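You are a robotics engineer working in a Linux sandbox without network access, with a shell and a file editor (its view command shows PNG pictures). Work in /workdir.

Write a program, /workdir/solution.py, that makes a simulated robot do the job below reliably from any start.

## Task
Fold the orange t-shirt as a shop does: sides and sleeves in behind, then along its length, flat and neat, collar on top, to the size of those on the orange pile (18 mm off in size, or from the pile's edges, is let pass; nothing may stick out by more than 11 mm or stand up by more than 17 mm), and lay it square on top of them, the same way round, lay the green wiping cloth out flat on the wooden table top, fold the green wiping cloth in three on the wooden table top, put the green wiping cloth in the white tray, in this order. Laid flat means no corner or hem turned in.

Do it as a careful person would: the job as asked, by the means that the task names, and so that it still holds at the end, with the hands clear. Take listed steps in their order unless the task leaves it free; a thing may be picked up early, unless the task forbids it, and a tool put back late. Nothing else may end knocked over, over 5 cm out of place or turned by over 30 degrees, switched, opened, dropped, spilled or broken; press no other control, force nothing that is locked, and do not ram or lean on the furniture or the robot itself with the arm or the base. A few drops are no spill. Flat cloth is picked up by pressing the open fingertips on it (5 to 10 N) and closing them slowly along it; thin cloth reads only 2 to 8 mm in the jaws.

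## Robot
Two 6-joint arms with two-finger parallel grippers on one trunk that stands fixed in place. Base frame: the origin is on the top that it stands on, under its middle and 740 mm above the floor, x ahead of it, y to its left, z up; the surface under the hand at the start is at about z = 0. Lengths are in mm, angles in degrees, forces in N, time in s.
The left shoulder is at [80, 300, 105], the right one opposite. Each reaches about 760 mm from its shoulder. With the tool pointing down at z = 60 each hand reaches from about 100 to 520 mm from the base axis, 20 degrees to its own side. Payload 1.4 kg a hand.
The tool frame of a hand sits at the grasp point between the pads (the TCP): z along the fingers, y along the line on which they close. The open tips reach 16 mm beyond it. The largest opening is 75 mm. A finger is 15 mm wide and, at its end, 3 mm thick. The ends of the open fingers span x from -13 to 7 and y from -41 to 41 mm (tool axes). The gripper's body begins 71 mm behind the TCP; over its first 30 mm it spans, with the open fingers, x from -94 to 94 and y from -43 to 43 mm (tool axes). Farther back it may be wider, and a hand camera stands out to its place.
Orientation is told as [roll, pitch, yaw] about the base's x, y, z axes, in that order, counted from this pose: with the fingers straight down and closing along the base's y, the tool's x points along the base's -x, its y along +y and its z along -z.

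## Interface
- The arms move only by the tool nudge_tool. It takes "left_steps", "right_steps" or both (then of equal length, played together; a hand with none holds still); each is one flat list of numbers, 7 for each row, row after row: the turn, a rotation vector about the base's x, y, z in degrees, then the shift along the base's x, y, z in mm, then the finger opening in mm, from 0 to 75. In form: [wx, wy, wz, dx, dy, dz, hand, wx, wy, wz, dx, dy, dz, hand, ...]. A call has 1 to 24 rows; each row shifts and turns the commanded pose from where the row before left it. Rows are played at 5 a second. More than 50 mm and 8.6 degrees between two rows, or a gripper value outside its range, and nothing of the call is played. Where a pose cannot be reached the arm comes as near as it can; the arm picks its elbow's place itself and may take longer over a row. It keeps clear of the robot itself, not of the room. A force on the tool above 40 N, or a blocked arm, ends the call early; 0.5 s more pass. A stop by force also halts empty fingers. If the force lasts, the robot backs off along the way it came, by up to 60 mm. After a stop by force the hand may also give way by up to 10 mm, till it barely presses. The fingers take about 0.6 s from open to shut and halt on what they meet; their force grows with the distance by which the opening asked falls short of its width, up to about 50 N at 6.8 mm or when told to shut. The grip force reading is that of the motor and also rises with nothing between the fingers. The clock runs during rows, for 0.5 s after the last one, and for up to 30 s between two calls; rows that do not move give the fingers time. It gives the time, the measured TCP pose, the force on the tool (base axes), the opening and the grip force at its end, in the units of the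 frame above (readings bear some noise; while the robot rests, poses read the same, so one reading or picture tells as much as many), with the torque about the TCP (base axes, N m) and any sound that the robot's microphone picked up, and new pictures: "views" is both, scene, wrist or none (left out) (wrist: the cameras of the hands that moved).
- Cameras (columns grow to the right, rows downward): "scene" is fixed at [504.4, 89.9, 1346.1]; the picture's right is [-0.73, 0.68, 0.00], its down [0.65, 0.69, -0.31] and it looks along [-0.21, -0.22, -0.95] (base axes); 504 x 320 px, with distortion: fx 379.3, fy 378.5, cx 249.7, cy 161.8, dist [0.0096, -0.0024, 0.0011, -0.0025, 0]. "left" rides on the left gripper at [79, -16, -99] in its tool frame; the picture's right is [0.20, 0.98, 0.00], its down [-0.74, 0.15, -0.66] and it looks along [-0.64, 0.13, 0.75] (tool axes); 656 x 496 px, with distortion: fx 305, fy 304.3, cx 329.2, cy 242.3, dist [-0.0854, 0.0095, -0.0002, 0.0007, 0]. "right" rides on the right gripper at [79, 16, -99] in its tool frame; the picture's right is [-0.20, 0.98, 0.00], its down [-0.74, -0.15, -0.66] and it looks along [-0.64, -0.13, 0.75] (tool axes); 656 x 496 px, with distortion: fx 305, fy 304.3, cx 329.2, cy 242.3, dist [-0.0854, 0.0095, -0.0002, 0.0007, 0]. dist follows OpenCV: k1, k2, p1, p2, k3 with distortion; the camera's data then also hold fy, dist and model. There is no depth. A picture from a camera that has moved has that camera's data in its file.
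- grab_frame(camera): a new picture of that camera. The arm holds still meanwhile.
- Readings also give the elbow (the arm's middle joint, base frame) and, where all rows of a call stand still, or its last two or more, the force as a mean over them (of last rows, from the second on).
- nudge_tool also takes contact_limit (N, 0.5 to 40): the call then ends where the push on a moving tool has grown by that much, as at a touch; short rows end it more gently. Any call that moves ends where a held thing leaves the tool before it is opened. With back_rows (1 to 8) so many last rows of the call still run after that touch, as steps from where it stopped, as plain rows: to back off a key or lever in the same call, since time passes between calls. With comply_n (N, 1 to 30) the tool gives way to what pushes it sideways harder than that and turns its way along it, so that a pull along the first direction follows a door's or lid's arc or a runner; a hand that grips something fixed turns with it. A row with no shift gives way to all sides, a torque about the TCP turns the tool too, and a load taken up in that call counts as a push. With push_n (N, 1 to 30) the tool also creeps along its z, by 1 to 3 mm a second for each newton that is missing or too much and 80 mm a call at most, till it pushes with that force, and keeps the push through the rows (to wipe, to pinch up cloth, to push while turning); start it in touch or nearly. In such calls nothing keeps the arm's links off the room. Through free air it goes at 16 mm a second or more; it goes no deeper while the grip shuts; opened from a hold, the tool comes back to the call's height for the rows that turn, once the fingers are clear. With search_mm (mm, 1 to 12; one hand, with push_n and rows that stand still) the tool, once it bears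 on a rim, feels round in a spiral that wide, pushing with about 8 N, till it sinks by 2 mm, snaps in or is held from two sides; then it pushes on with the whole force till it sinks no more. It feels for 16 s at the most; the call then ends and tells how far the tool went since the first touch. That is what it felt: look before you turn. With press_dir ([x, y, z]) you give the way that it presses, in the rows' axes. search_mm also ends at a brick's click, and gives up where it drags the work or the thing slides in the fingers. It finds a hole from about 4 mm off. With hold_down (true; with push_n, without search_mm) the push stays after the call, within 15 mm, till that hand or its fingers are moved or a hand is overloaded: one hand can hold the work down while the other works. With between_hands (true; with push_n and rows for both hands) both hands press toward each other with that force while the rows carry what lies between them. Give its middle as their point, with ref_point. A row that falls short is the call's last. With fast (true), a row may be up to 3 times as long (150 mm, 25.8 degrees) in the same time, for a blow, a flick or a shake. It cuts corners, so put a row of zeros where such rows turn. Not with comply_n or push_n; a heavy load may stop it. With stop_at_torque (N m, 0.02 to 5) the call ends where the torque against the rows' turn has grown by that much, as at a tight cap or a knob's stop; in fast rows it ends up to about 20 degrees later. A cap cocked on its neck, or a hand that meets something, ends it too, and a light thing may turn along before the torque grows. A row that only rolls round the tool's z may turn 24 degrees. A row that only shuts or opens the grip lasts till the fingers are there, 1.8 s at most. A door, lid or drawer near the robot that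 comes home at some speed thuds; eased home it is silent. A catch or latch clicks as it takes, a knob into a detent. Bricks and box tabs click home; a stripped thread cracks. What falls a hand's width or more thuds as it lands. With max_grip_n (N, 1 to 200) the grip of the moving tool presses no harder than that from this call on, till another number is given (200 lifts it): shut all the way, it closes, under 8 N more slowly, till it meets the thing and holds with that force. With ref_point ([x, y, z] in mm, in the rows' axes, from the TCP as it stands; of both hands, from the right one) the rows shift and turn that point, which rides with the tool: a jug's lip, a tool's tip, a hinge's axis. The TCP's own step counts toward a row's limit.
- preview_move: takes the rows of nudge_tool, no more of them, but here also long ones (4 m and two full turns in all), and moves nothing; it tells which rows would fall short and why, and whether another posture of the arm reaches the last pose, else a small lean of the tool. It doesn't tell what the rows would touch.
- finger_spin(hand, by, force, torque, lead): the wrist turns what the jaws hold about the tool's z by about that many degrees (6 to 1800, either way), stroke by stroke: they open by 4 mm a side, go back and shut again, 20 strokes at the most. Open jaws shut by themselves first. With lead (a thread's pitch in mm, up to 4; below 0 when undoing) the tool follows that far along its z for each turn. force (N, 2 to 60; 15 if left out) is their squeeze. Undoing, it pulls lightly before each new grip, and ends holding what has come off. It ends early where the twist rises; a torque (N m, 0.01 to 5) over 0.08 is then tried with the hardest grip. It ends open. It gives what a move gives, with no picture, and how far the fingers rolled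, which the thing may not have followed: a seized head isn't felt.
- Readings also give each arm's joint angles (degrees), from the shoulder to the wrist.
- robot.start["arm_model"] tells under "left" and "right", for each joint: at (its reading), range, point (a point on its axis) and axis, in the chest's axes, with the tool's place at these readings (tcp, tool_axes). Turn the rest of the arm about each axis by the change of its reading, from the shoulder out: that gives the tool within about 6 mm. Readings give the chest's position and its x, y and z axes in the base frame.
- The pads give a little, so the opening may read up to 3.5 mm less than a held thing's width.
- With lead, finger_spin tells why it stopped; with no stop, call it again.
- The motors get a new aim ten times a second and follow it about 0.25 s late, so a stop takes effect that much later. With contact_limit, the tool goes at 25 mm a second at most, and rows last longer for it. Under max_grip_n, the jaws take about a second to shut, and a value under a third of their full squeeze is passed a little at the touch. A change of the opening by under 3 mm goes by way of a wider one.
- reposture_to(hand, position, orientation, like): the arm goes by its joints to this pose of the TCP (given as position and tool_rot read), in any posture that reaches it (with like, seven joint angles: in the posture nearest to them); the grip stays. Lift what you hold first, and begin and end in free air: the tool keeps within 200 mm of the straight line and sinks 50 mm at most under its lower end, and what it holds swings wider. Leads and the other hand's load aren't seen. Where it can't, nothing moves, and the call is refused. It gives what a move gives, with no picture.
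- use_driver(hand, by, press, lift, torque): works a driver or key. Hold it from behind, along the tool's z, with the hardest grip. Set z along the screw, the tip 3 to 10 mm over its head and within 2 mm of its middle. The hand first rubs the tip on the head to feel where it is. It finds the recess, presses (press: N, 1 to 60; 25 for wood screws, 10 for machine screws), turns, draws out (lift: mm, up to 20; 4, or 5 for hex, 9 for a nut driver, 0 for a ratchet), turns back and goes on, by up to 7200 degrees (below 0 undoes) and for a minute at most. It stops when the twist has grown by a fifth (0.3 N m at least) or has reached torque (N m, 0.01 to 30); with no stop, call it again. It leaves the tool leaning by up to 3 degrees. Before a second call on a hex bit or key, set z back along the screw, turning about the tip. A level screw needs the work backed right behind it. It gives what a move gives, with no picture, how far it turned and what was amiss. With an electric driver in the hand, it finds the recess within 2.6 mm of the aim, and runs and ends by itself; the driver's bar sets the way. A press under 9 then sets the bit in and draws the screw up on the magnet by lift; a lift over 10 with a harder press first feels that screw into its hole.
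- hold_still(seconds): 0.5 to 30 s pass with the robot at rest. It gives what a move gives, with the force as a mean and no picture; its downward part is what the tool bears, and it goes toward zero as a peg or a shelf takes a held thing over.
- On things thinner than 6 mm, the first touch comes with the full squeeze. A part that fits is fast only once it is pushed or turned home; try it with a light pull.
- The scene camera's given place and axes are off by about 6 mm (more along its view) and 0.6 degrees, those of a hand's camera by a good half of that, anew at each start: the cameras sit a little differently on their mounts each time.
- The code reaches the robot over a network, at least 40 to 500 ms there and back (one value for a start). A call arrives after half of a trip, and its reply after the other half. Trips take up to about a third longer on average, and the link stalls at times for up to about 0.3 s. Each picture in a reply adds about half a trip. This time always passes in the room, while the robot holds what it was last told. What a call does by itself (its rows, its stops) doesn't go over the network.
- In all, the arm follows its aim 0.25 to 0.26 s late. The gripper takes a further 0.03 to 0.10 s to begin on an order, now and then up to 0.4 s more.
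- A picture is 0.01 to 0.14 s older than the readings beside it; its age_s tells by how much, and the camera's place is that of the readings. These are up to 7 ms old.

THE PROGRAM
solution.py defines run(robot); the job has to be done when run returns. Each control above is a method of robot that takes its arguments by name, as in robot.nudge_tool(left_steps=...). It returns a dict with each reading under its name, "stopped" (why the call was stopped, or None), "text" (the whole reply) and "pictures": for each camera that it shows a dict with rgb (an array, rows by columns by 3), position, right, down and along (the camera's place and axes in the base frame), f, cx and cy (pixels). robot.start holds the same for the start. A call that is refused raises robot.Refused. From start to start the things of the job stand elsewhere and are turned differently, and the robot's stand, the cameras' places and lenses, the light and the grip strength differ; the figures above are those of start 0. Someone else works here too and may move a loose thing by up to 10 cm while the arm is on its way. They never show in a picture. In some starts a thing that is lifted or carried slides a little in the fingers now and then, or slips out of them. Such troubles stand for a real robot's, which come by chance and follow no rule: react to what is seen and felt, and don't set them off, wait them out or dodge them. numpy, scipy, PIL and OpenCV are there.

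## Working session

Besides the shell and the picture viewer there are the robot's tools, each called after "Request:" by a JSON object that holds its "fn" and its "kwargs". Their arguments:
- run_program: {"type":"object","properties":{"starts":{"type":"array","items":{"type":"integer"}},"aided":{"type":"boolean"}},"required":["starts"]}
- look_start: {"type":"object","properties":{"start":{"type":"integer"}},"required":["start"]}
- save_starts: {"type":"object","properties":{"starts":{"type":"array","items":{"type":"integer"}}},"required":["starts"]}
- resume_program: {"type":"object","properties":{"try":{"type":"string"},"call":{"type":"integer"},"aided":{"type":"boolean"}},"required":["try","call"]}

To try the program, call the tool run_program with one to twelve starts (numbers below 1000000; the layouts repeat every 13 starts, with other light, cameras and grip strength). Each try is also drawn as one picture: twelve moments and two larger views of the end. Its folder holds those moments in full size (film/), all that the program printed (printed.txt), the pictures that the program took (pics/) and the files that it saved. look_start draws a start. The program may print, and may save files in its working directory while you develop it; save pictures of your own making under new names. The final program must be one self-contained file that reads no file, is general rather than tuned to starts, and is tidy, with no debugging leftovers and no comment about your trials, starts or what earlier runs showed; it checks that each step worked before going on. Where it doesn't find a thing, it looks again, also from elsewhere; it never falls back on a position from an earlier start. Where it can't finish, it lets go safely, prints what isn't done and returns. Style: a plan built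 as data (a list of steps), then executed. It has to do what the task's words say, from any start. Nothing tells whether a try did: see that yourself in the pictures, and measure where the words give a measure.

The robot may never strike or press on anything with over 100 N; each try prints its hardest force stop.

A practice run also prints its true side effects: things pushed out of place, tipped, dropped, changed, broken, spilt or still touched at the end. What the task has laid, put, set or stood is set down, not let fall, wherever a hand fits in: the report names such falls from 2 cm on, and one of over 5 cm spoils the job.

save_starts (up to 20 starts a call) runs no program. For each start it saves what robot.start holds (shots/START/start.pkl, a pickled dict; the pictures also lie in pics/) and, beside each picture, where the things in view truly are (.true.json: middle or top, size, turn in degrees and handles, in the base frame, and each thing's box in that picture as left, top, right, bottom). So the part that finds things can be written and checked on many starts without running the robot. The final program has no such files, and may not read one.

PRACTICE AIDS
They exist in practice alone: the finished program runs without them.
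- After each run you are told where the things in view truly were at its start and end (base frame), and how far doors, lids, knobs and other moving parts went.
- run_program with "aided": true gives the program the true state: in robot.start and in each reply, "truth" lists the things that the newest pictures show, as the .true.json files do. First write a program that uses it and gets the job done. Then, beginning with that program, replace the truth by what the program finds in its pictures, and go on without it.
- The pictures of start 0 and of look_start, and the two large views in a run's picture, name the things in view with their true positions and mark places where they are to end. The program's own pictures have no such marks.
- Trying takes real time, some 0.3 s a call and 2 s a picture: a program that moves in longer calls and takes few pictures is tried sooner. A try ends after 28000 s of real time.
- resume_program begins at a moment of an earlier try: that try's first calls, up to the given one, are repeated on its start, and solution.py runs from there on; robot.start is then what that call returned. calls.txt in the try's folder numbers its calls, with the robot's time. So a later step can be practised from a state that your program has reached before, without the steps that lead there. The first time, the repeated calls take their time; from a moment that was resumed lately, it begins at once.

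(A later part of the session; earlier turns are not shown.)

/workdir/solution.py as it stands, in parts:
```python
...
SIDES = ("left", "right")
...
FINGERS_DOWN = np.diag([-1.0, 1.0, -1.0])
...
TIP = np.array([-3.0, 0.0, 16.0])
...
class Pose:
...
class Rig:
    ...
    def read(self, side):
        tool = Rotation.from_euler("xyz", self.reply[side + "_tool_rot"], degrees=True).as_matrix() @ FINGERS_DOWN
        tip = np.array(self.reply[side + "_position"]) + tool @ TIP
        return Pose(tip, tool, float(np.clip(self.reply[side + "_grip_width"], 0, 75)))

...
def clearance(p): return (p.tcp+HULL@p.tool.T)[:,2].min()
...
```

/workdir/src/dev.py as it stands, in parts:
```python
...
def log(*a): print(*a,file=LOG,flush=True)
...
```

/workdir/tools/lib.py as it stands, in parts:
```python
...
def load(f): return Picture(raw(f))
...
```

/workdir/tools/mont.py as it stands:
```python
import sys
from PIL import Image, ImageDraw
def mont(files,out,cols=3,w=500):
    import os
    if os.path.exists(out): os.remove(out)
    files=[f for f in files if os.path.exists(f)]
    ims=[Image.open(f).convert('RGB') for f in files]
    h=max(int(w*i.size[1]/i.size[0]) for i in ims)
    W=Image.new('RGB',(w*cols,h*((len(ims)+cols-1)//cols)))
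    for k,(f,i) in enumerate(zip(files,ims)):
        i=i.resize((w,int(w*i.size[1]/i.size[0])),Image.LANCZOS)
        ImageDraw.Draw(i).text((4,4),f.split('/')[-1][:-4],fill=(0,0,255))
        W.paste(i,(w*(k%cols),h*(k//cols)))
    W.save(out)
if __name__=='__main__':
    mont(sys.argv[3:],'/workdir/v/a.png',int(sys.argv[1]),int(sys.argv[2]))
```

View /workdir/v/a.png

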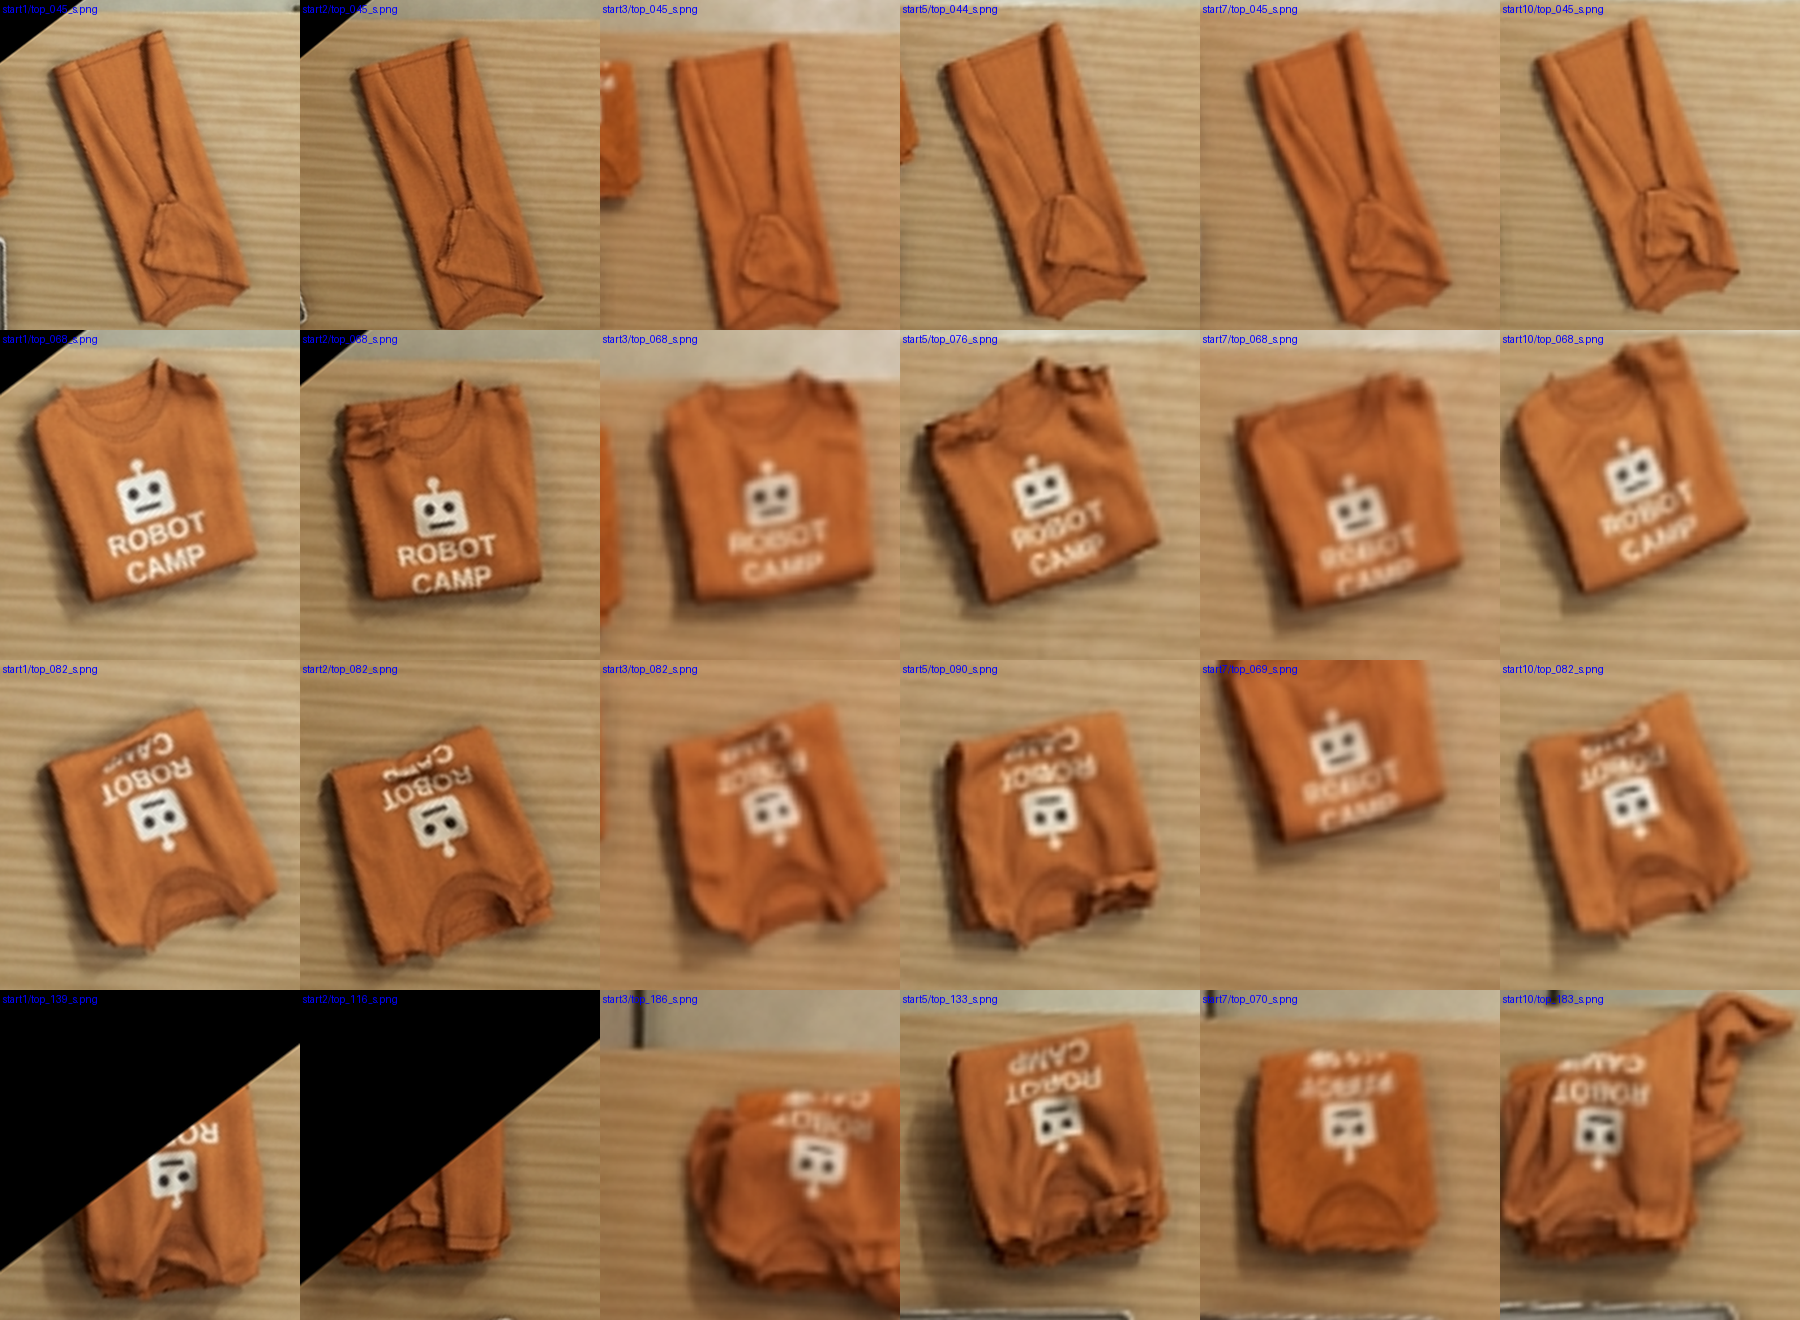

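```bash
cd /workdir; sed -n '/STEP stack/,$p' runs/018_start1/log.txt | sed 's/ rot\[[^]]*\]//g' | cut -c1-250 | head -70; ls runs/018_start1/ | grep w_ | tr '\n' ' '
```

```text
STEP stack {} call 80
TRUTH 82 101.0 {'centre': [460.0, -174.0, 13.0], 'top_z': 45.0, 'own_corners': [[388.0, -285.0, 7.0], [339.0, -120.0, 6.0], [433.0, -220.0, 5.0], [401.0, -145.0, 15.0]], 'lies_open': 0.27, 'neck': [346.0, -219.0, 3.0]}
packet [ 450.2 -184.2] 20.3 246 209
 84 survey   t=106.6 |l [410.8 207.6 123.3] err[ 1.3 -0.   7.1] F[ 0.8 -1.2  0.3] w70.2 |r [448.3  63.5 120.3] err[ 2.9 -4.2  1.6] F[ 0.  -0.6  0.1] w69.7 
block [516.8 176.3   9.8] [{'name': 'folded orange t-shirt', 'centre': [523.0, 164.0, 31.0], 'size': [215.0, 244.0, 21.0], 'yaw': 100.0, 'tilt': 0, 'foot_top_z': [21.0, 41.0]}]
reg left [410.8 207.6 123.3] pred [12.   9.2] [ 1.8 18.4 -6.5  1.5  0.5 -0.9] 0.56
reg right [448.3  63.5 120.3] pred [4.6 1.8] [ 8.4 -1.9 -0.1  0.2 -1.7  0.1] 0.67
 88 above    t=110.3 |l [ 316.  -153.3   62.7] err[-3.   1.3  9.7] F[ 1.1 -2.4  1.5] w40.4 |r [ 376.3 -290.3   53. ] err[ 4.4 -1.5  3.1] F[ 1.3 -0.4  1. ] w39.6 
reg left [ 316.  -153.3   62.7] pred [13.4  6.6] [25.4 -1.5 -2.7 -0.3  0.3  2.7] 0.73
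edge left [ 321.9 -151.7] [ 322.1 -151.6] head -70 tool [0.11, -0.29, -0.95] normal 200
reg right [ 376.3 -290.3   53. ] pred [ 4.1 -4.1] [ 7.8 -6.9 -3.3  0.4 -0.6  2.7] 0.69
edge right [ 365.8 -295.4] [ 363.6 -296.2] head 110 tool [-0.11, 0.29, -0.95] normal 200
 92 press    t=112.8 |l [ 305.6 -143.9   17.3] err[ 8.  -4.7 27.3] F[0.2 0.2 6.4] w40.3 |r [ 356.6 -286.3    6.5] err[ 7.1 -1.1  8.5] F[ 0.3 -1.3  3. ] w39.6 
 95 shut     t=115.3 |l [ 299.2 -145.9   14.4] err[0. 0. 0.] F[ 0.7 -1.3  1.5] w4.8 |r [ 348.5 -287.9    4.5] err[0. 0. 0.] F[-3.   0.4  2.2] w6.6 stopped in row 6 (right hand): the force on the tool passed its limit at 40 N (the readings are from af
 98 held     t=117.5 |l [ 319.6 -141.4   16.1] err[-5.3 -1.6  1.7] F[-0.4 -0.8 -0.1] w0.0 |r [ 385.1 -280.1   14. ] err[ 2.3 -0.8  3.2] F[-0.8  0.2  0.6] w0.2 
MISS ['left', 'right']
 99 free     t=119.1 |l [ 314.1 -141.6   64.2] err[ 2.4  3.  -5.2] F[ 0.5  1.3 -1.4] w21.8 |r [ 369.7 -283.9   59.2] err[ 1.2  0.6 -5.6] F[-0.3  0.2 -0.4] w22.0 
100 above    t=120.3 |l [ 312.5 -149.4   58.5] err[-0.6 -1.3  5.7] F[ 0.2 -0.2  0.2] w44.7 |r [ 371.7 -287.6   50.5] err[ 1.5 -0.1  0.6] F[-2.4 -0.4 -1.3] w44.6 
reg left [ 312.5 -149.4   58.5] pred [20.5  2.2] [23.3 -7.9 -2.7  0.3  0.1  3.6] 0.53
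edge left [ 322.1 -151.6] [ 321.3 -151.9] head -70 tool [0.11, -0.29, -0.95] normal 200
reg right [ 371.7 -287.6   50.5] pred [ 5.6 -5.4] [ 4.3 -7.9 -3.   0.5 -0.7  1.6] 0.7
edge right [ 363.6 -296.2] [ 363.4 -296.3] head 110 tool [-0.11, 0.29, -0.95] normal 200
104 press    t=123.0 |l [ 306.9 -140.    16.4] err[  3.7 -12.1  26. ] F[-1.2  0.2  7.4] w44.6 |r [ 368.4 -283.9    6.4] err[13.   1.5  8.2] F[ 0.4 -0.7  2.6] w44.9 
107 shut     t=126.0 |l [ 325.4 -133.2   11.5] err[  6.5 -11.4  36.2] F[-1.5 -0.7  7.9] w0.2 |r [ 388.6 -277.5    5.6] err[30.   0.7 28.2] F[-3.8 -0.5  8.5] w4.8 
110 held     t=127.9 |l [ 329.1 -132.    14.9] err[-1.8 -0.1  0.6] F[ 0.2 -3.   1.4] w0.2 |r [ 393.8 -275.7   12. ] err[2.4 0.7 0.7] F[-1.  -0.8  0.8] w4.2 
MISS ['left']
111 free     t=129.7 |l [ 319.2 -131.8   56.7] err[  1.5   4.9 -12.6] F[ 1.3 -1.4 -0.6] w22.1 
112 above    t=131.2 |l [ 313.2 -147.6   55.8] err[-1.3 -0.1  2.9] F[-1.8  1.3 -2.1] w50.4 
reg left [ 313.2 -147.6   55.8] pred [20.5  2.1] [18.9 -9.1 -3.5  1.1  0.   3.5] 0.56
edge left [ 321.3 -151.9] [ 325.  -150.6] head -70 tool [0.11, -0.29, -0.95] normal 200
115 press    t=133.5 |l [ 316.3 -136.3   16.4] err[  1.4 -10.7  26.2] F[-0.6 -1.8  9.1] w50.4 
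117 shut     t=136.3 |l [ 341.5 -128.2   13.4] err[ 8.9 -9.8 38.7] F[-2.  -0.5  8.7] w4.1 
119 held     t=137.7 |l [ 345. -127.   18.] err[1.4 0.6 3.6] F[-0.3 -1.3  1.2] w4.0 
jaws {'left': array([65.8, 75. ]), 'right': array([ 85.3, -75. ])} hang 199
120 carry    t=140.5 |l [453.2 -84.2 258.7] err[ -2.1   2.2 -10.8] F[ 0.9 -2.8  1.4] w3.5 |r [ 503.6 -233.8  269.1] err[-0.1  1.2 -0.5] F[-2.6  0.6 -2.2] w4.2 
first -12.0
124 carry    t=144.6 |l [640.9 255.3 281.8] err[-3.8 -1.2  4.5] F[-2.6 -0.3 -2.8] w3.5 |r [643.3 123.3 270.3] err[ -1.3  -2.4 -10. ] F[-4.2 -3.9 -2.9] w4.1 
125 carry    t=147.9 |l [443.1 222.8  65.8] err[5.8 2.3 8.4] F[3.4 0.  0.9] w3.5 |r [444.   90.2  58.3] err[ 6.8  0.4 -1.6] F[2.7 1.9 0.5] w4.0 
126 carry    t=148.7 |l [439.1 221.   65.5] err[7.6 2.7 8. ] F[2.  0.7 1.8] w3.5 |r [437.2  89.6  57.8] err[ 6.8  0.2 -2.1] F[1.6 1.2 1. ] w4.0 
130 free     t=151.8 |l [389.9 214.1 103.7] err[-1.2  2.9 -8.8] F[ 0.5  0.3 -0.3] w35.7 |r [390.9  82.4 103.7] err[  1.   -0.  -11.2] F[ 0.6 -0.1 -1.4] w36.4 
TRUTH 139 159.1 {'centre': [545.0, 160.0, 57.0], 'top_z': 81.0, 'own_corners': [[442.0, 99.0, 49.0], [453.0, 216.0, 43.0], [500.0, 162.0, 47.0], [549.0, 184.0, 53.0]], 'lies_open': 0.26, 'neck': [443.0, 151.0, 43.0]}
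w_007_press.png w_009_shut.png w_019_after.png w_026_press.png w_028_shut.png w_038_after.png w_051_press.png w_052_press.png w_054_shut.png w_055_shut.png w_062_land.png w_063_land.png w_065_landed.png w_066_landed.png w_073_press.png w_075_shut.png w_079_towed.png w_093_press.png w_094_press.png w_096_shut.png w_097_shut.png w_105_press.png w_106_press.png w_108_shut.png w_109_shut.png w_116_press.png w_118_shut.png w_122_hang.png w_123_hang.png w_128_laid.png w_129_laid.png w_131_freed.png w_132_freed.png w_134_done.png w_135_done.png 
```

```bash
cd /workdir; r=runs/018_start1; python3 tools/mont.py 4 480 $r/w_093* $r/w_096* $r/w_105* $r/w_108* $r/w_094* $r/w_097* $r/w_106* $r/w_109* $r/w_122* $r/w_128* $r/w_131* $r/w_134* $r/w_123* $r/w_129* $r/w_132* $r/w_135*; python3 - <<'E'
import pickle
L=pickle.load(open('/workdir/runs/018_start1/log.pkl','rb'))
print(L[94]['text'][:1500])
E
```

```text
clock: 115.3
left_position: [289.6, -141.3, 26.7]
left_tool_rot: [33.5, -13.5, -81.4]
left_force: [0.7, -1.3, 1.5]
left_wrist_torque: [0.04, -0.04, -0.01]
left_grip_width: 4.8
left_gripper_force: 0.0
left_joint angles: [73.2, 47.2, 0.0, 66.1, 48.1, 121.2, -9.3]
left_elbow: [121.7, 95.9, 283.9]
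right_position: [344.5, -297.5, 17.0]
right_tool_rot: [-28.8, -17.2, 114.9]
right_force: [-3.0, 0.4, 2.2]
right_wrist_torque: [0.02, -0.03, 0.02]
right_grip_width: 6.6
right_gripper_force: 0.1
right_joint angles: [-8.7, -10.1, 0.0, 143.6, 29.3, 61.1, -114.7]
right_elbow: [35.3, -297.8, 365.0]
left joints allow a turn about the tool's z of: [110.0, -130.0]
right joints allow a turn about the tool's z of: [250.0, 0.0]
chest position: [-0.2, 0.0, 105.0]
chest axes: [[1.0, 0.0, 0.0001], [0.0, 1.0, 0.0], [-0.0001, 0.0, 1.0]]
stops so far: 1, the hardest at 40 N
stopped in row 6 (right hand): the force on the tool passed its limit at 40 N (the readings are from after the stop); the commanded pose is now the measured one
```

View /workdir/v/a.png

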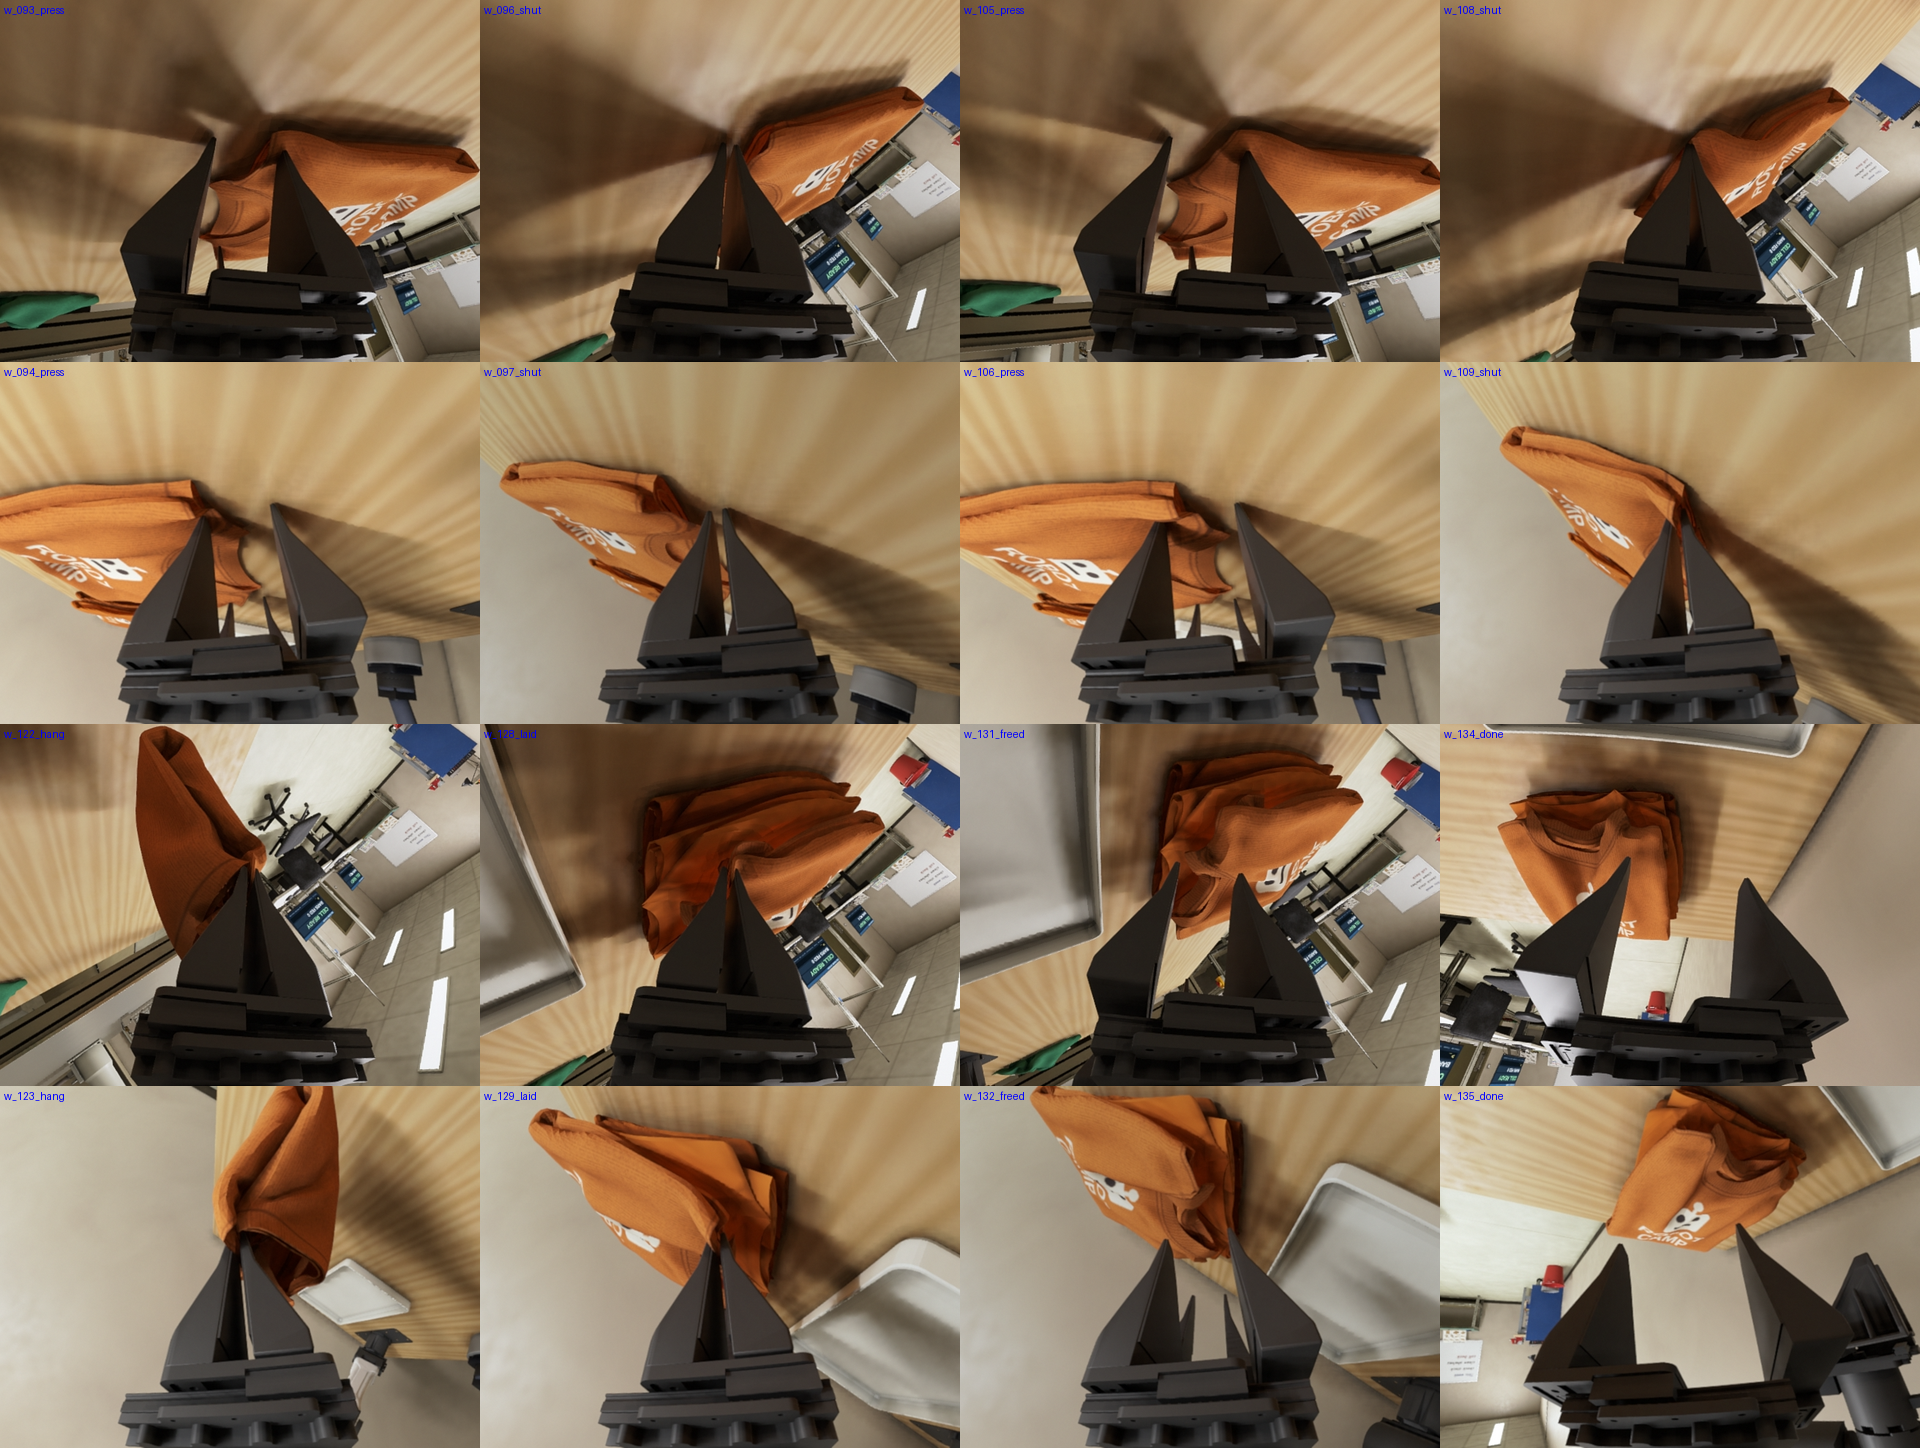

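```bash
cd /workdir; cat > tools/pinches.py <<'E'
import sys,glob,re,pickle
from PIL import Image, ImageDraw
# usage: pinches.py run first_call starts... ; press/shut pairs cropped round the fingertips
run=sys.argv[1]; cells=[]
for spec in sys.argv[2:]:
    n,a,b=map(int,spec.split(':')); d=f'runs/{run}_start{n}'; L=pickle.load(open(d+'/log.pkl','rb'))
    fs=[(int(f.split('/')[-1][2:5]),f) for f in sorted(glob.glob(d+'/w_*'))]
    for k,f in fs:
        if a<=k<=b and 'press' in f:
            side=L[k-1]['kw']['camera']; k2,f2=next((j,g) for j,g in fs if j>k and 'shut' in g and L[j-1]['kw']['camera']==side)
            held=next(e for e in L[k2:] if e['name']=='nudge_tool')[side+'_grip_width']
            stop=next(e for e in L[k:] if e['name']=='nudge_tool')['stopped']
            cells.append((f,f2,f'{n} {side[0]} {k} held {held} {"STOP" if stop else ""}'))
w,h=300,200; C=3
W=Image.new('RGB',(2*w*C+10*C,h*((len(cells)+C-1)//C)),(255,255,255))
for i,(f,g,t) in enumerate(cells):
    for j,x in enumerate((f,g)):
        im=Image.open(x).crop((200,110,470,290)).resize((w,h),Image.LANCZOS); ImageDraw.Draw(im).text((3,3),t,fill=(0,0,255)); W.paste(im,((i%C)*(2*w+10)+j*w,(i//C)*h))
W.save('v/a.png'); print(W.size)
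E
python3 tools/pinches.py 018 2:82:200 5:90:200 3:82:125 10:82:128 1:100:120
```

```text
(1830, 1400)
```

View /workdir/v/a.png

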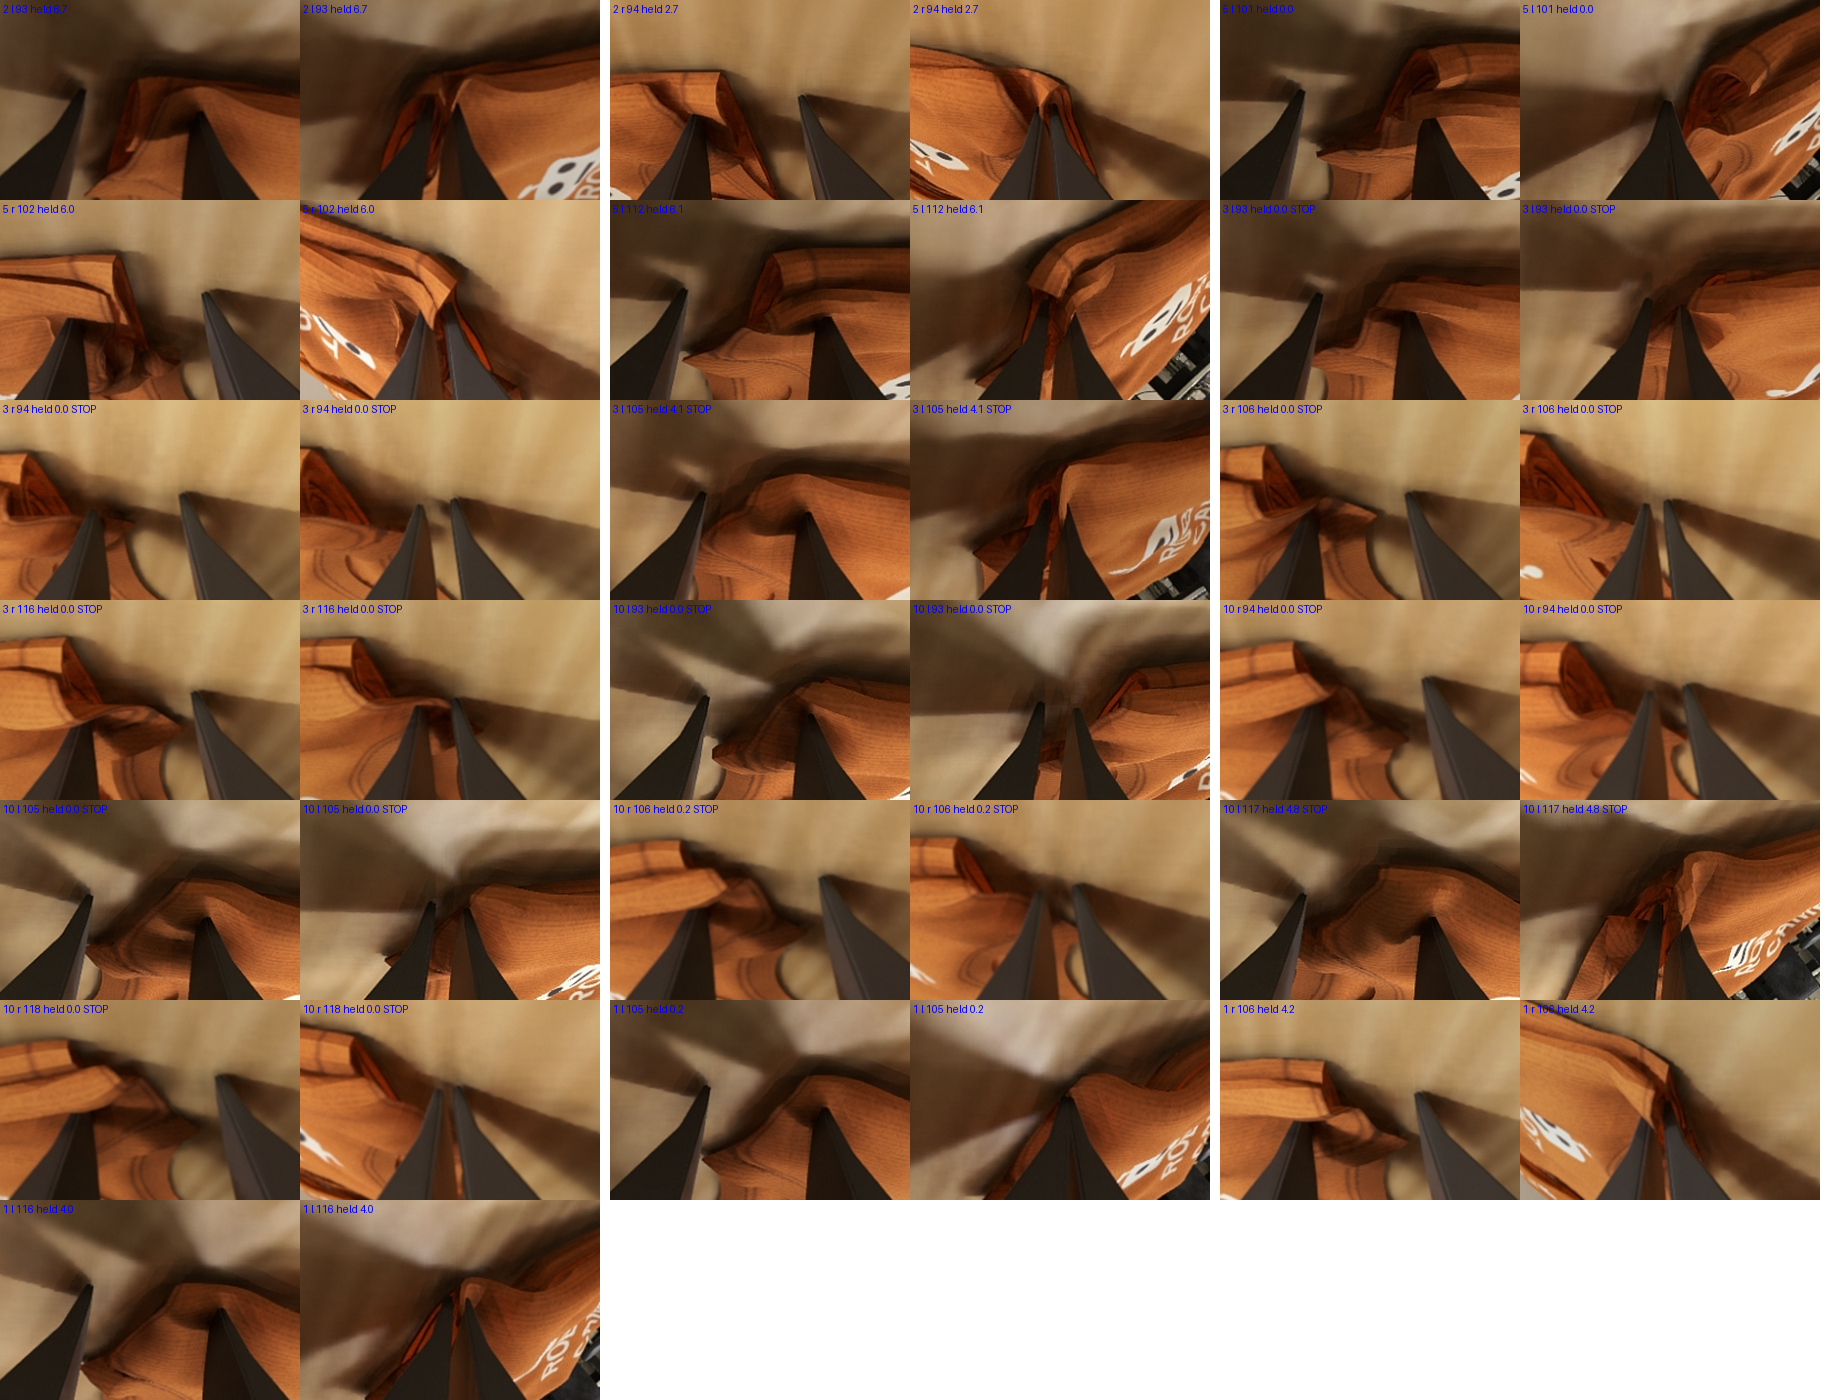

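```bash
cd /workdir; cat > /tmp/stops.py <<'E'
import sys,pickle,numpy as np,os,glob
os.chdir('/tmp/r'); S={}; exec(open('/workdir/solution.py').read(),S); globals().update({k:v for k,v in S.items() if not k.startswith('__')})
np.set_printoptions(precision=1,suppress=True,linewidth=200)
for d in sorted(glob.glob(f'/workdir/runs/{sys.argv[1]}_start*')):
    n=int(d.split('start')[1]); L=pickle.load(open(d+'/log.pkl','rb'))
    for e in L:
        if e['stopped'] and e['name']!='grab_frame':
            st={k:np.reshape(v,(-1,7)) for k,v in e['kw'].items() if k.endswith('steps')}
            print(n,e['n'],e['stopped'][:90],'rows',[len(v) for v in st.values()],'fast' in e['kw'],[l for l in e['text'].splitlines() if 'stops so far' in l])
            if 'force' in e['stopped']:
              for s in SIDES:
                tool=Rotation.from_euler("xyz", e[s + "_tool_rot"], degrees=True).as_matrix() @ FINGERS_DOWN; p=Pose(np.array(e[s+'_position'])+tool@TIP,tool)
                print('     ',s,p.tip,'clear',round(clearance(p)),e[s+'_joint angles'],e[s+'_grip_width'])
E
python3 /tmp/stops.py 018
```

```text
0 295 stopped in row 4 (left hand): the held thing left the tool; the commanded pose is now the  rows [14, 14] True []
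1 95 stopped in row 6 (right hand): the force on the tool passed its limit at 40 N (the reading rows [7, 7] False ['stops so far: 1, the hardest at 40 N']
      left [ 299.2 -145.9   14.4] clear 51 [73.2, 47.2, 0.0, 66.1, 48.1, 121.2, -9.3] 4.8
      right [ 348.5 -287.9    4.5] clear 41 [-8.7, -10.1, 0.0, 143.6, 29.3, 61.1, -114.7] 6.6
10 95 stopped in row 5 (right hand): the force on the tool passed its limit at 40 N (the reading rows [7, 7] False ['stops so far: 1, the hardest at 40 N']
      left [ 303.9 -131.     8.6] clear 53 [69.2, 42.1, 0.0, 73.8, 43.8, 111.6, -11.9] 11.7
      right [ 340.7 -276.6    6. ] clear 51 [-3.4, -7.6, 0.0, 138.1, 37.1, 65.6, -109.9] 11.3
10 107 stopped in row 6 (right hand): the force on the tool passed its limit at 40 N (the reading rows [8, 8] False ['stops so far: 2, the hardest at 40 N']
      left [ 312.2 -120.2    7.8] clear 55 [67.2, 41.0, 0.0, 75.3, 43.6, 109.4, -13.2] 11.1
      right [ 339.1 -277.3    6.4] clear 51 [-3.8, -9.3, 0.0, 140.0, 35.6, 65.4, -110.6] 10.7
10 119 stopped in row 9 (right hand): the force on the tool passed its limit at 54 N (the reading rows [9, 9] False ['stops so far: 3, the hardest at 54 N']
      left [ 350.8 -111.8   13.9] clear 42 [67.4, 40.6, 0.0, 80.8, 33.1, 122.8, -18.9] 4.9
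      right [ 337.8 -275.4    6.1] clear 36 [-6.8, -16.2, 0.0, 149.6, 24.5, 60.2, -109.5] 3.8
10 142 stopped in row 6 (right hand): the force on the tool passed its limit at 46 N (the reading rows [7, 7] False ['stops so far: 4, the hardest at 54 N']
      left [341.8 -88.2  10.9] clear 47 [64.5, 30.5, 0.0, 96.5, 23.5, 111.5, -32.4] 6.0
      right [ 319.5 -242.3    6.4] clear 44 [10.0, -22.2, 0.0, 152.1, 21.9, 73.8, -83.5] 5.3
10 152 stopped in row 7 (right hand): the force on the tool passed its limit at 59 N (the reading rows [8] False ['stops so far: 5, the hardest at 59 N']
      left [352.1 -91.   13.9] clear 39 [65.4, 30.3, 0.0, 99.9, 16.0, 116.8, -33.8] 2.8
      right [ 327.6 -241.4    8.1] clear 46 [10.2, -20.5, 0.0, 150.9, 21.0, 74.3, -83.6] 12.5
11 31 stopped in row 1 (left hand): the held thing left the tool; the commanded pose is now the  rows [1] False []
11 64 stopped in row 4 (left hand): the arm was blocked (hand on the other arm); the commanded p rows [10, 10] False ['stops so far: 1']
3 95 stopped in row 4 (right hand): the force on the tool passed its limit at 40 N (the reading rows [6, 6] True ['stops so far: 1, the hardest at 40 N']
      left [ 309.6 -151.6   18.8] clear 67 [68.2, 46.7, 0.0, 62.5, 50.3, 107.2, -14.6] 10.8
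      right [ 323.7 -302.2    8. ] clear 59 [-7.9, -11.4, 0.0, 140.1, 40.1, 67.7, -112.3] 11.3
3 98 stopped in row 3 (right hand): the force on the tool passed its limit at 40 N (the reading rows [3, 3] False ['stops so far: 2, the hardest at 40 N']
      left [ 323.5 -150.6   12.7] clear 46 [70.8, 46.6, 0.0, 68.7, 41.5, 119.9, -16.0] 0.0
      right [ 341.9 -299.1   10.6] clear 44 [-11.9, -16.3, 0.0, 148.9, 25.7, 60.0, -115.1] 0.0
3 107 stopped in row 7 (right hand): the force on the tool passed its limit at 65 N (the reading rows [7, 7] True ['stops so far: 3, the hardest at 65 N']
      left [ 336.1 -143.3   19.9] clear 47 [70.0, 44.5, 0.0, 72.3, 37.7, 122.2, -18.0] 4.1
      right [ 323.9 -297.7    9.5] clear 45 [-10.8, -18.6, 0.0, 148.7, 30.7, 62.1, -110.6] 6.0
3 110 stopped in row 2 (right hand): the force on the tool passed its limit at 52 N (the reading rows [2, 2] False ['stops so far: 4, the hardest at 65 N']
      left [ 337.3 -144.8   22.3] clear 47 [70.4, 44.4, 0.0, 72.8, 36.6, 123.7, -18.3] 4.1
      right [ 322.4 -296.6    8.5] clear 43 [-10.8, -19.4, 0.0, 149.7, 29.9, 61.8, -110.5] 0.0
3 117 stopped in row 5 (right hand): the force on the tool passed its limit at 40 N (the reading rows [8] True ['stops so far: 5, the hardest at 65 N']
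      left [ 337.6 -144.7   23.1] clear 48 [70.4, 44.3, 0.0, 72.7, 36.6, 123.8, -18.3] 4.1
      right [ 339.3 -293.8    7.1] clear 58 [-5.6, -4.2, 0.0, 133.3, 43.2, 67.8, -110.4] 12.5
3 139 stopped in row 5 (right hand): the force on the tool passed its limit at 40 N (the reading rows [6, 6] True ['stops so far: 6, the hardest at 65 N']
      left [ 308.7 -148.    12.8] clear 53 [70.9, 45.0, 0.0, 69.6, 43.6, 115.6, -15.7] 6.0
      right [ 330.4 -296.8    8.6] clear 49 [-9.2, -15.3, 0.0, 145.6, 32.2, 63.7, -111.0] 4.7
3 151 stopped in row 6 (right hand): the force on the tool passed its limit at 40 N (the reading rows [7, 7] True ['stops so far: 7, the hardest at 65 N']
      left [ 307.  -146.3   14.1] clear 58 [69.0, 43.8, 0.0, 69.6, 44.7, 109.6, -15.0] 6.3
      right [ 335.6 -293.6    8.2] clear 54 [-6.9, -9.7, 0.0, 139.5, 37.4, 65.9, -110.4] 8.1
3 163 stopped in row 8 (left hand): the force on the tool passed its limit at 40 N (the readings rows [8, 8] True ['stops so far: 8, the hardest at 65 N']
      left [ 316.3 -147.1   12. ] clear 44 [70.8, 43.0, 0.0, 74.6, 37.4, 117.6, -16.6] 2.6
      right [ 372.7 -286.    14.5] clear 47 [-7.5, -11.4, 0.0, 146.1, 19.2, 61.0, -111.2] 2.8
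4 184 stopped in row 8 (right hand): the held thing left the tool; the commanded pose is now the rows [16] True []
6 71 stopped in row 14 (left hand): the held thing left the tool; the commanded pose is now the rows [14, 14] True []
6 178 stopped in row 2 (left hand): the force on the tool passed its limit at 40 N (the readings rows [2] False ['stops so far: 1, the hardest at 40 N']
      left [ 254.9 -132.6    5.1] clear 85 [62.4, 46.6, 0.0, 62.3, 63.8, 92.0, 57.4] 57.4
      right [ 328.7 -489.7   20.1] clear 107 [-35.0, 24.1, 0.0, 95.7, 60.3, 90.3, -0.7] 1.8
6 216 stopped in row 1 (right hand): the held thing left the tool; the commanded pose is now the rows [1] False ['stops so far: 1, the hardest at 40 N']
8 46 stopped in row 1 (right hand): the held thing left the tool; the commanded pose is now the rows [1] False []
8 174 stopped in row 2 (right hand): the force on the tool passed its limit at 40 N (the reading rows [2] False ['stops so far: 1, the hardest at 40 N']
      left [259.3 297.7 198.7] clear 254 [0.2, -23.4, 0.0, 102.6, 79.6, 89.6, 0.7] 49.7
      right [ 563.7 -420.6    7.9] clear 47 [-18.8, 63.7, 0.0, 31.1, 78.2, 63.9, -59.3] 52.2
```

```bash
cd /workdir; ls old old/r16; sed -n '/^def draw_near/,$p' old/r16/f_shirt.py | grep -v '#dev' | head -120; cat src/e10.py | head -24
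```

```text
old:
r16
src_012
src_013
src_014

old/r16:
a_kin.py
b_cam.py
c_rig.py
d_see.py
dev.py
e10.py
e11.py
e2.py
e3.py
e4.py
e5.py
e6.py
e7.py
e8.py
e9.py
e_hand.py
f_shirt.py
g_green.py
x1.py
x2.py
def draw_near(rig, job, goal=(385.0, -185.0)):
    packet = find_shirt(rig, job, PACKET_Z)
    frame, length, width = box_frame(packet, job.axis.heading)
    spot = frame.place(-0.2 * length, 0)
    slide(rig, "right", spot, spot - (frame.origin[0] - goal[0]) * frame.axes[0], thickness=6)
    job.shirt_at = np.array([goal[0], frame.origin[1]])


def stack(rig, job, mode="side", bite=24, back=22, skew=-30, spins=(10, -62), tilts=(20, 0), drop=22, ways=(90, -110)):
    """Both hands lift the packet by its fold and lay it on the pile."""
    packet = find_shirt(rig, job, PACKET_Z)
    frame, length, width = box_frame(packet, job.axis.heading)
    berth = Berth(job.pile, job.pile_top, 26, dict(zip(SIDES, spins)), dict(zip(SIDES, tilts)))
    berth.survey(rig, 100, 75)
    if mode == "one":
        rig.park({"right": -85})
    if mode == "side":
        grips = side_grips(packet, frame, 1, bite, back, (12, skew))
    else:
        grips = {}
        for side, sign in ({"left": 0} if mode == "one" else HANDED).items():
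            edge = on_edge(frame.place(length / 2, sign * (width / 2 - back)), frame.heading)(packet.outline)
            grips[side] = Grip(edge, frame.heading, bite, frame.heading + berth.spins[side])
    pinch(rig, packet, grips, 6.0)
    hand_over(rig, grips, frame, length, berth, 35, 22, drop)
    let_go(rig, {side: job.pile.frame.heading + way for side, way in zip(grips, ways)})


def pat(rig, job):
    packet = find_shirt(rig, job, PACKET_Z)
    frame, length, width = box_frame(packet, job.axis.heading)
    side, path = "right", []
    for u in (-70, -25, 20):
        xy = rig.offsets.to_arm(side, frame.place(u, 0))
        low = rig.pose(side, xy, 14 + rig.contact(side, xy), frame.heading, 60)
        path += [low.shifted(45 * UP), low, rig.pressing(side, low, 8), low, low.shifted(45 * UP)]
    rig.travel({side: path[0]})
    rig.move({side: path[1:]}, speed=200)
def run(robot):
    rig=begin(robot); n=which(robot); job=Job()
    V={1:(dict(stroke=(18,70,40)),dict(),None,dict()),
       2:(dict(twist=10,stroke=(13,70,40)),dict(),None,dict(bite=28,back=26,spins=(0,-70))),
       3:(dict(twist=-10,stroke=(18,110,40)),dict(),None,dict(bite=22,back=18,skew=-15,spins=(10,-45))),
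       5:(dict(roll=0,stroke=(13,50,0)),dict(final=376),True,dict(mode='fold',bite=30,back=24,spins=(-50,-62),tilts=(0,0),ways=(90,-130))),
       10:(dict(roll=15,bite=22,stroke=(22,90,50)),dict(final=376),True,dict(mode='fold',bite=26,back=24,spins=(-40,-70),tilts=(0,0),ways=(90,-90))),
       7:(dict(share=.35,stroke=(9,60,40)),dict(),None,dict(bite=30,back=30,drop=12))}
    W={0:dict(),4:dict(inset=14,bite=26,outside=20,force=9),6:dict(prefer='side',spin=.5),8:dict(prefer='side',drop=20,force=9,inset=16,outside=20),
       9:dict(unpinch=True,roll=25),11:dict(inset=14,bite=26,outside=20,drop=20,spin=.5)}
    if n in V:
        a,c,d,e=V[n]
        for f,kw in [(fold_side,dict(sign=1,drop=15,**{k:v for k,v in a.items() if k!='stroke'})),(fold_side,dict(sign=-1,drop=22,**a)),(swing_strip,{}),(fold_length,{}),(turn_round,c),(pat,{})]+[(draw_near,dict(goal=(350 if n==7 else 385,0)))]*bool(d)+[(stack,e)]:
            if not attempt(rig,job,f,**kw): break
        rig.park(); report(rig,rig.look('scene'),'orange t-shirt',50)
    else:
        G.update(W[n]); prelearn(rig,job); dump(rig); rig.obstacles[job.pile]=68; attempt(rig,job,lay_flat,1,rounds=6)
        if find_green(rig,job).area>.8*CLOTH_AREA:
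            for f,kw in ((fold_third,dict(way=-1)),(fold_third,dict(way=1)),(into_tray,{})):
                if not attempt(rig,job,f,**kw): break
            rig.park({'left':-60,'right':-85}); report(rig,rig.look('scene'),'green wiping cloth',10)
```

```bash
cd /workdir; python3 - <<'E'
import glob
from PIL import Image, ImageDraw
W=Image.new('RGB',(3*620,4*330))
k=0
for run,ns in (('016',(1,2,3,5,7,10)),('018',(1,2,3,5,10))):
  for n in ns:
    im=Image.open(f'runs/{run}_start{n}/film.png'); 
    if k==0: print(im.size, sorted(glob.glob(f'runs/{run}_start{n}/film/*')))
    k+=1
E
```

```text
(1280, 1000) ['runs/016_start1/film/00_0s.png', 'runs/016_start1/film/01_14s.png', 'runs/016_start1/film/02_22s.png', 'runs/016_start1/film/03_35s.png', 'runs/016_start1/film/04_47s.png', 'runs/016_start1/film/05_58s.png', 'runs/016_start1/film/06_75s.png', 'runs/016_start1/film/07_85s.png', 'runs/016_start1/film/08_105s.png', 'runs/016_start1/film/09_121s.png', 'runs/016_start1/film/10_142s.png', 'runs/016_start1/film/11_150s.png']
```

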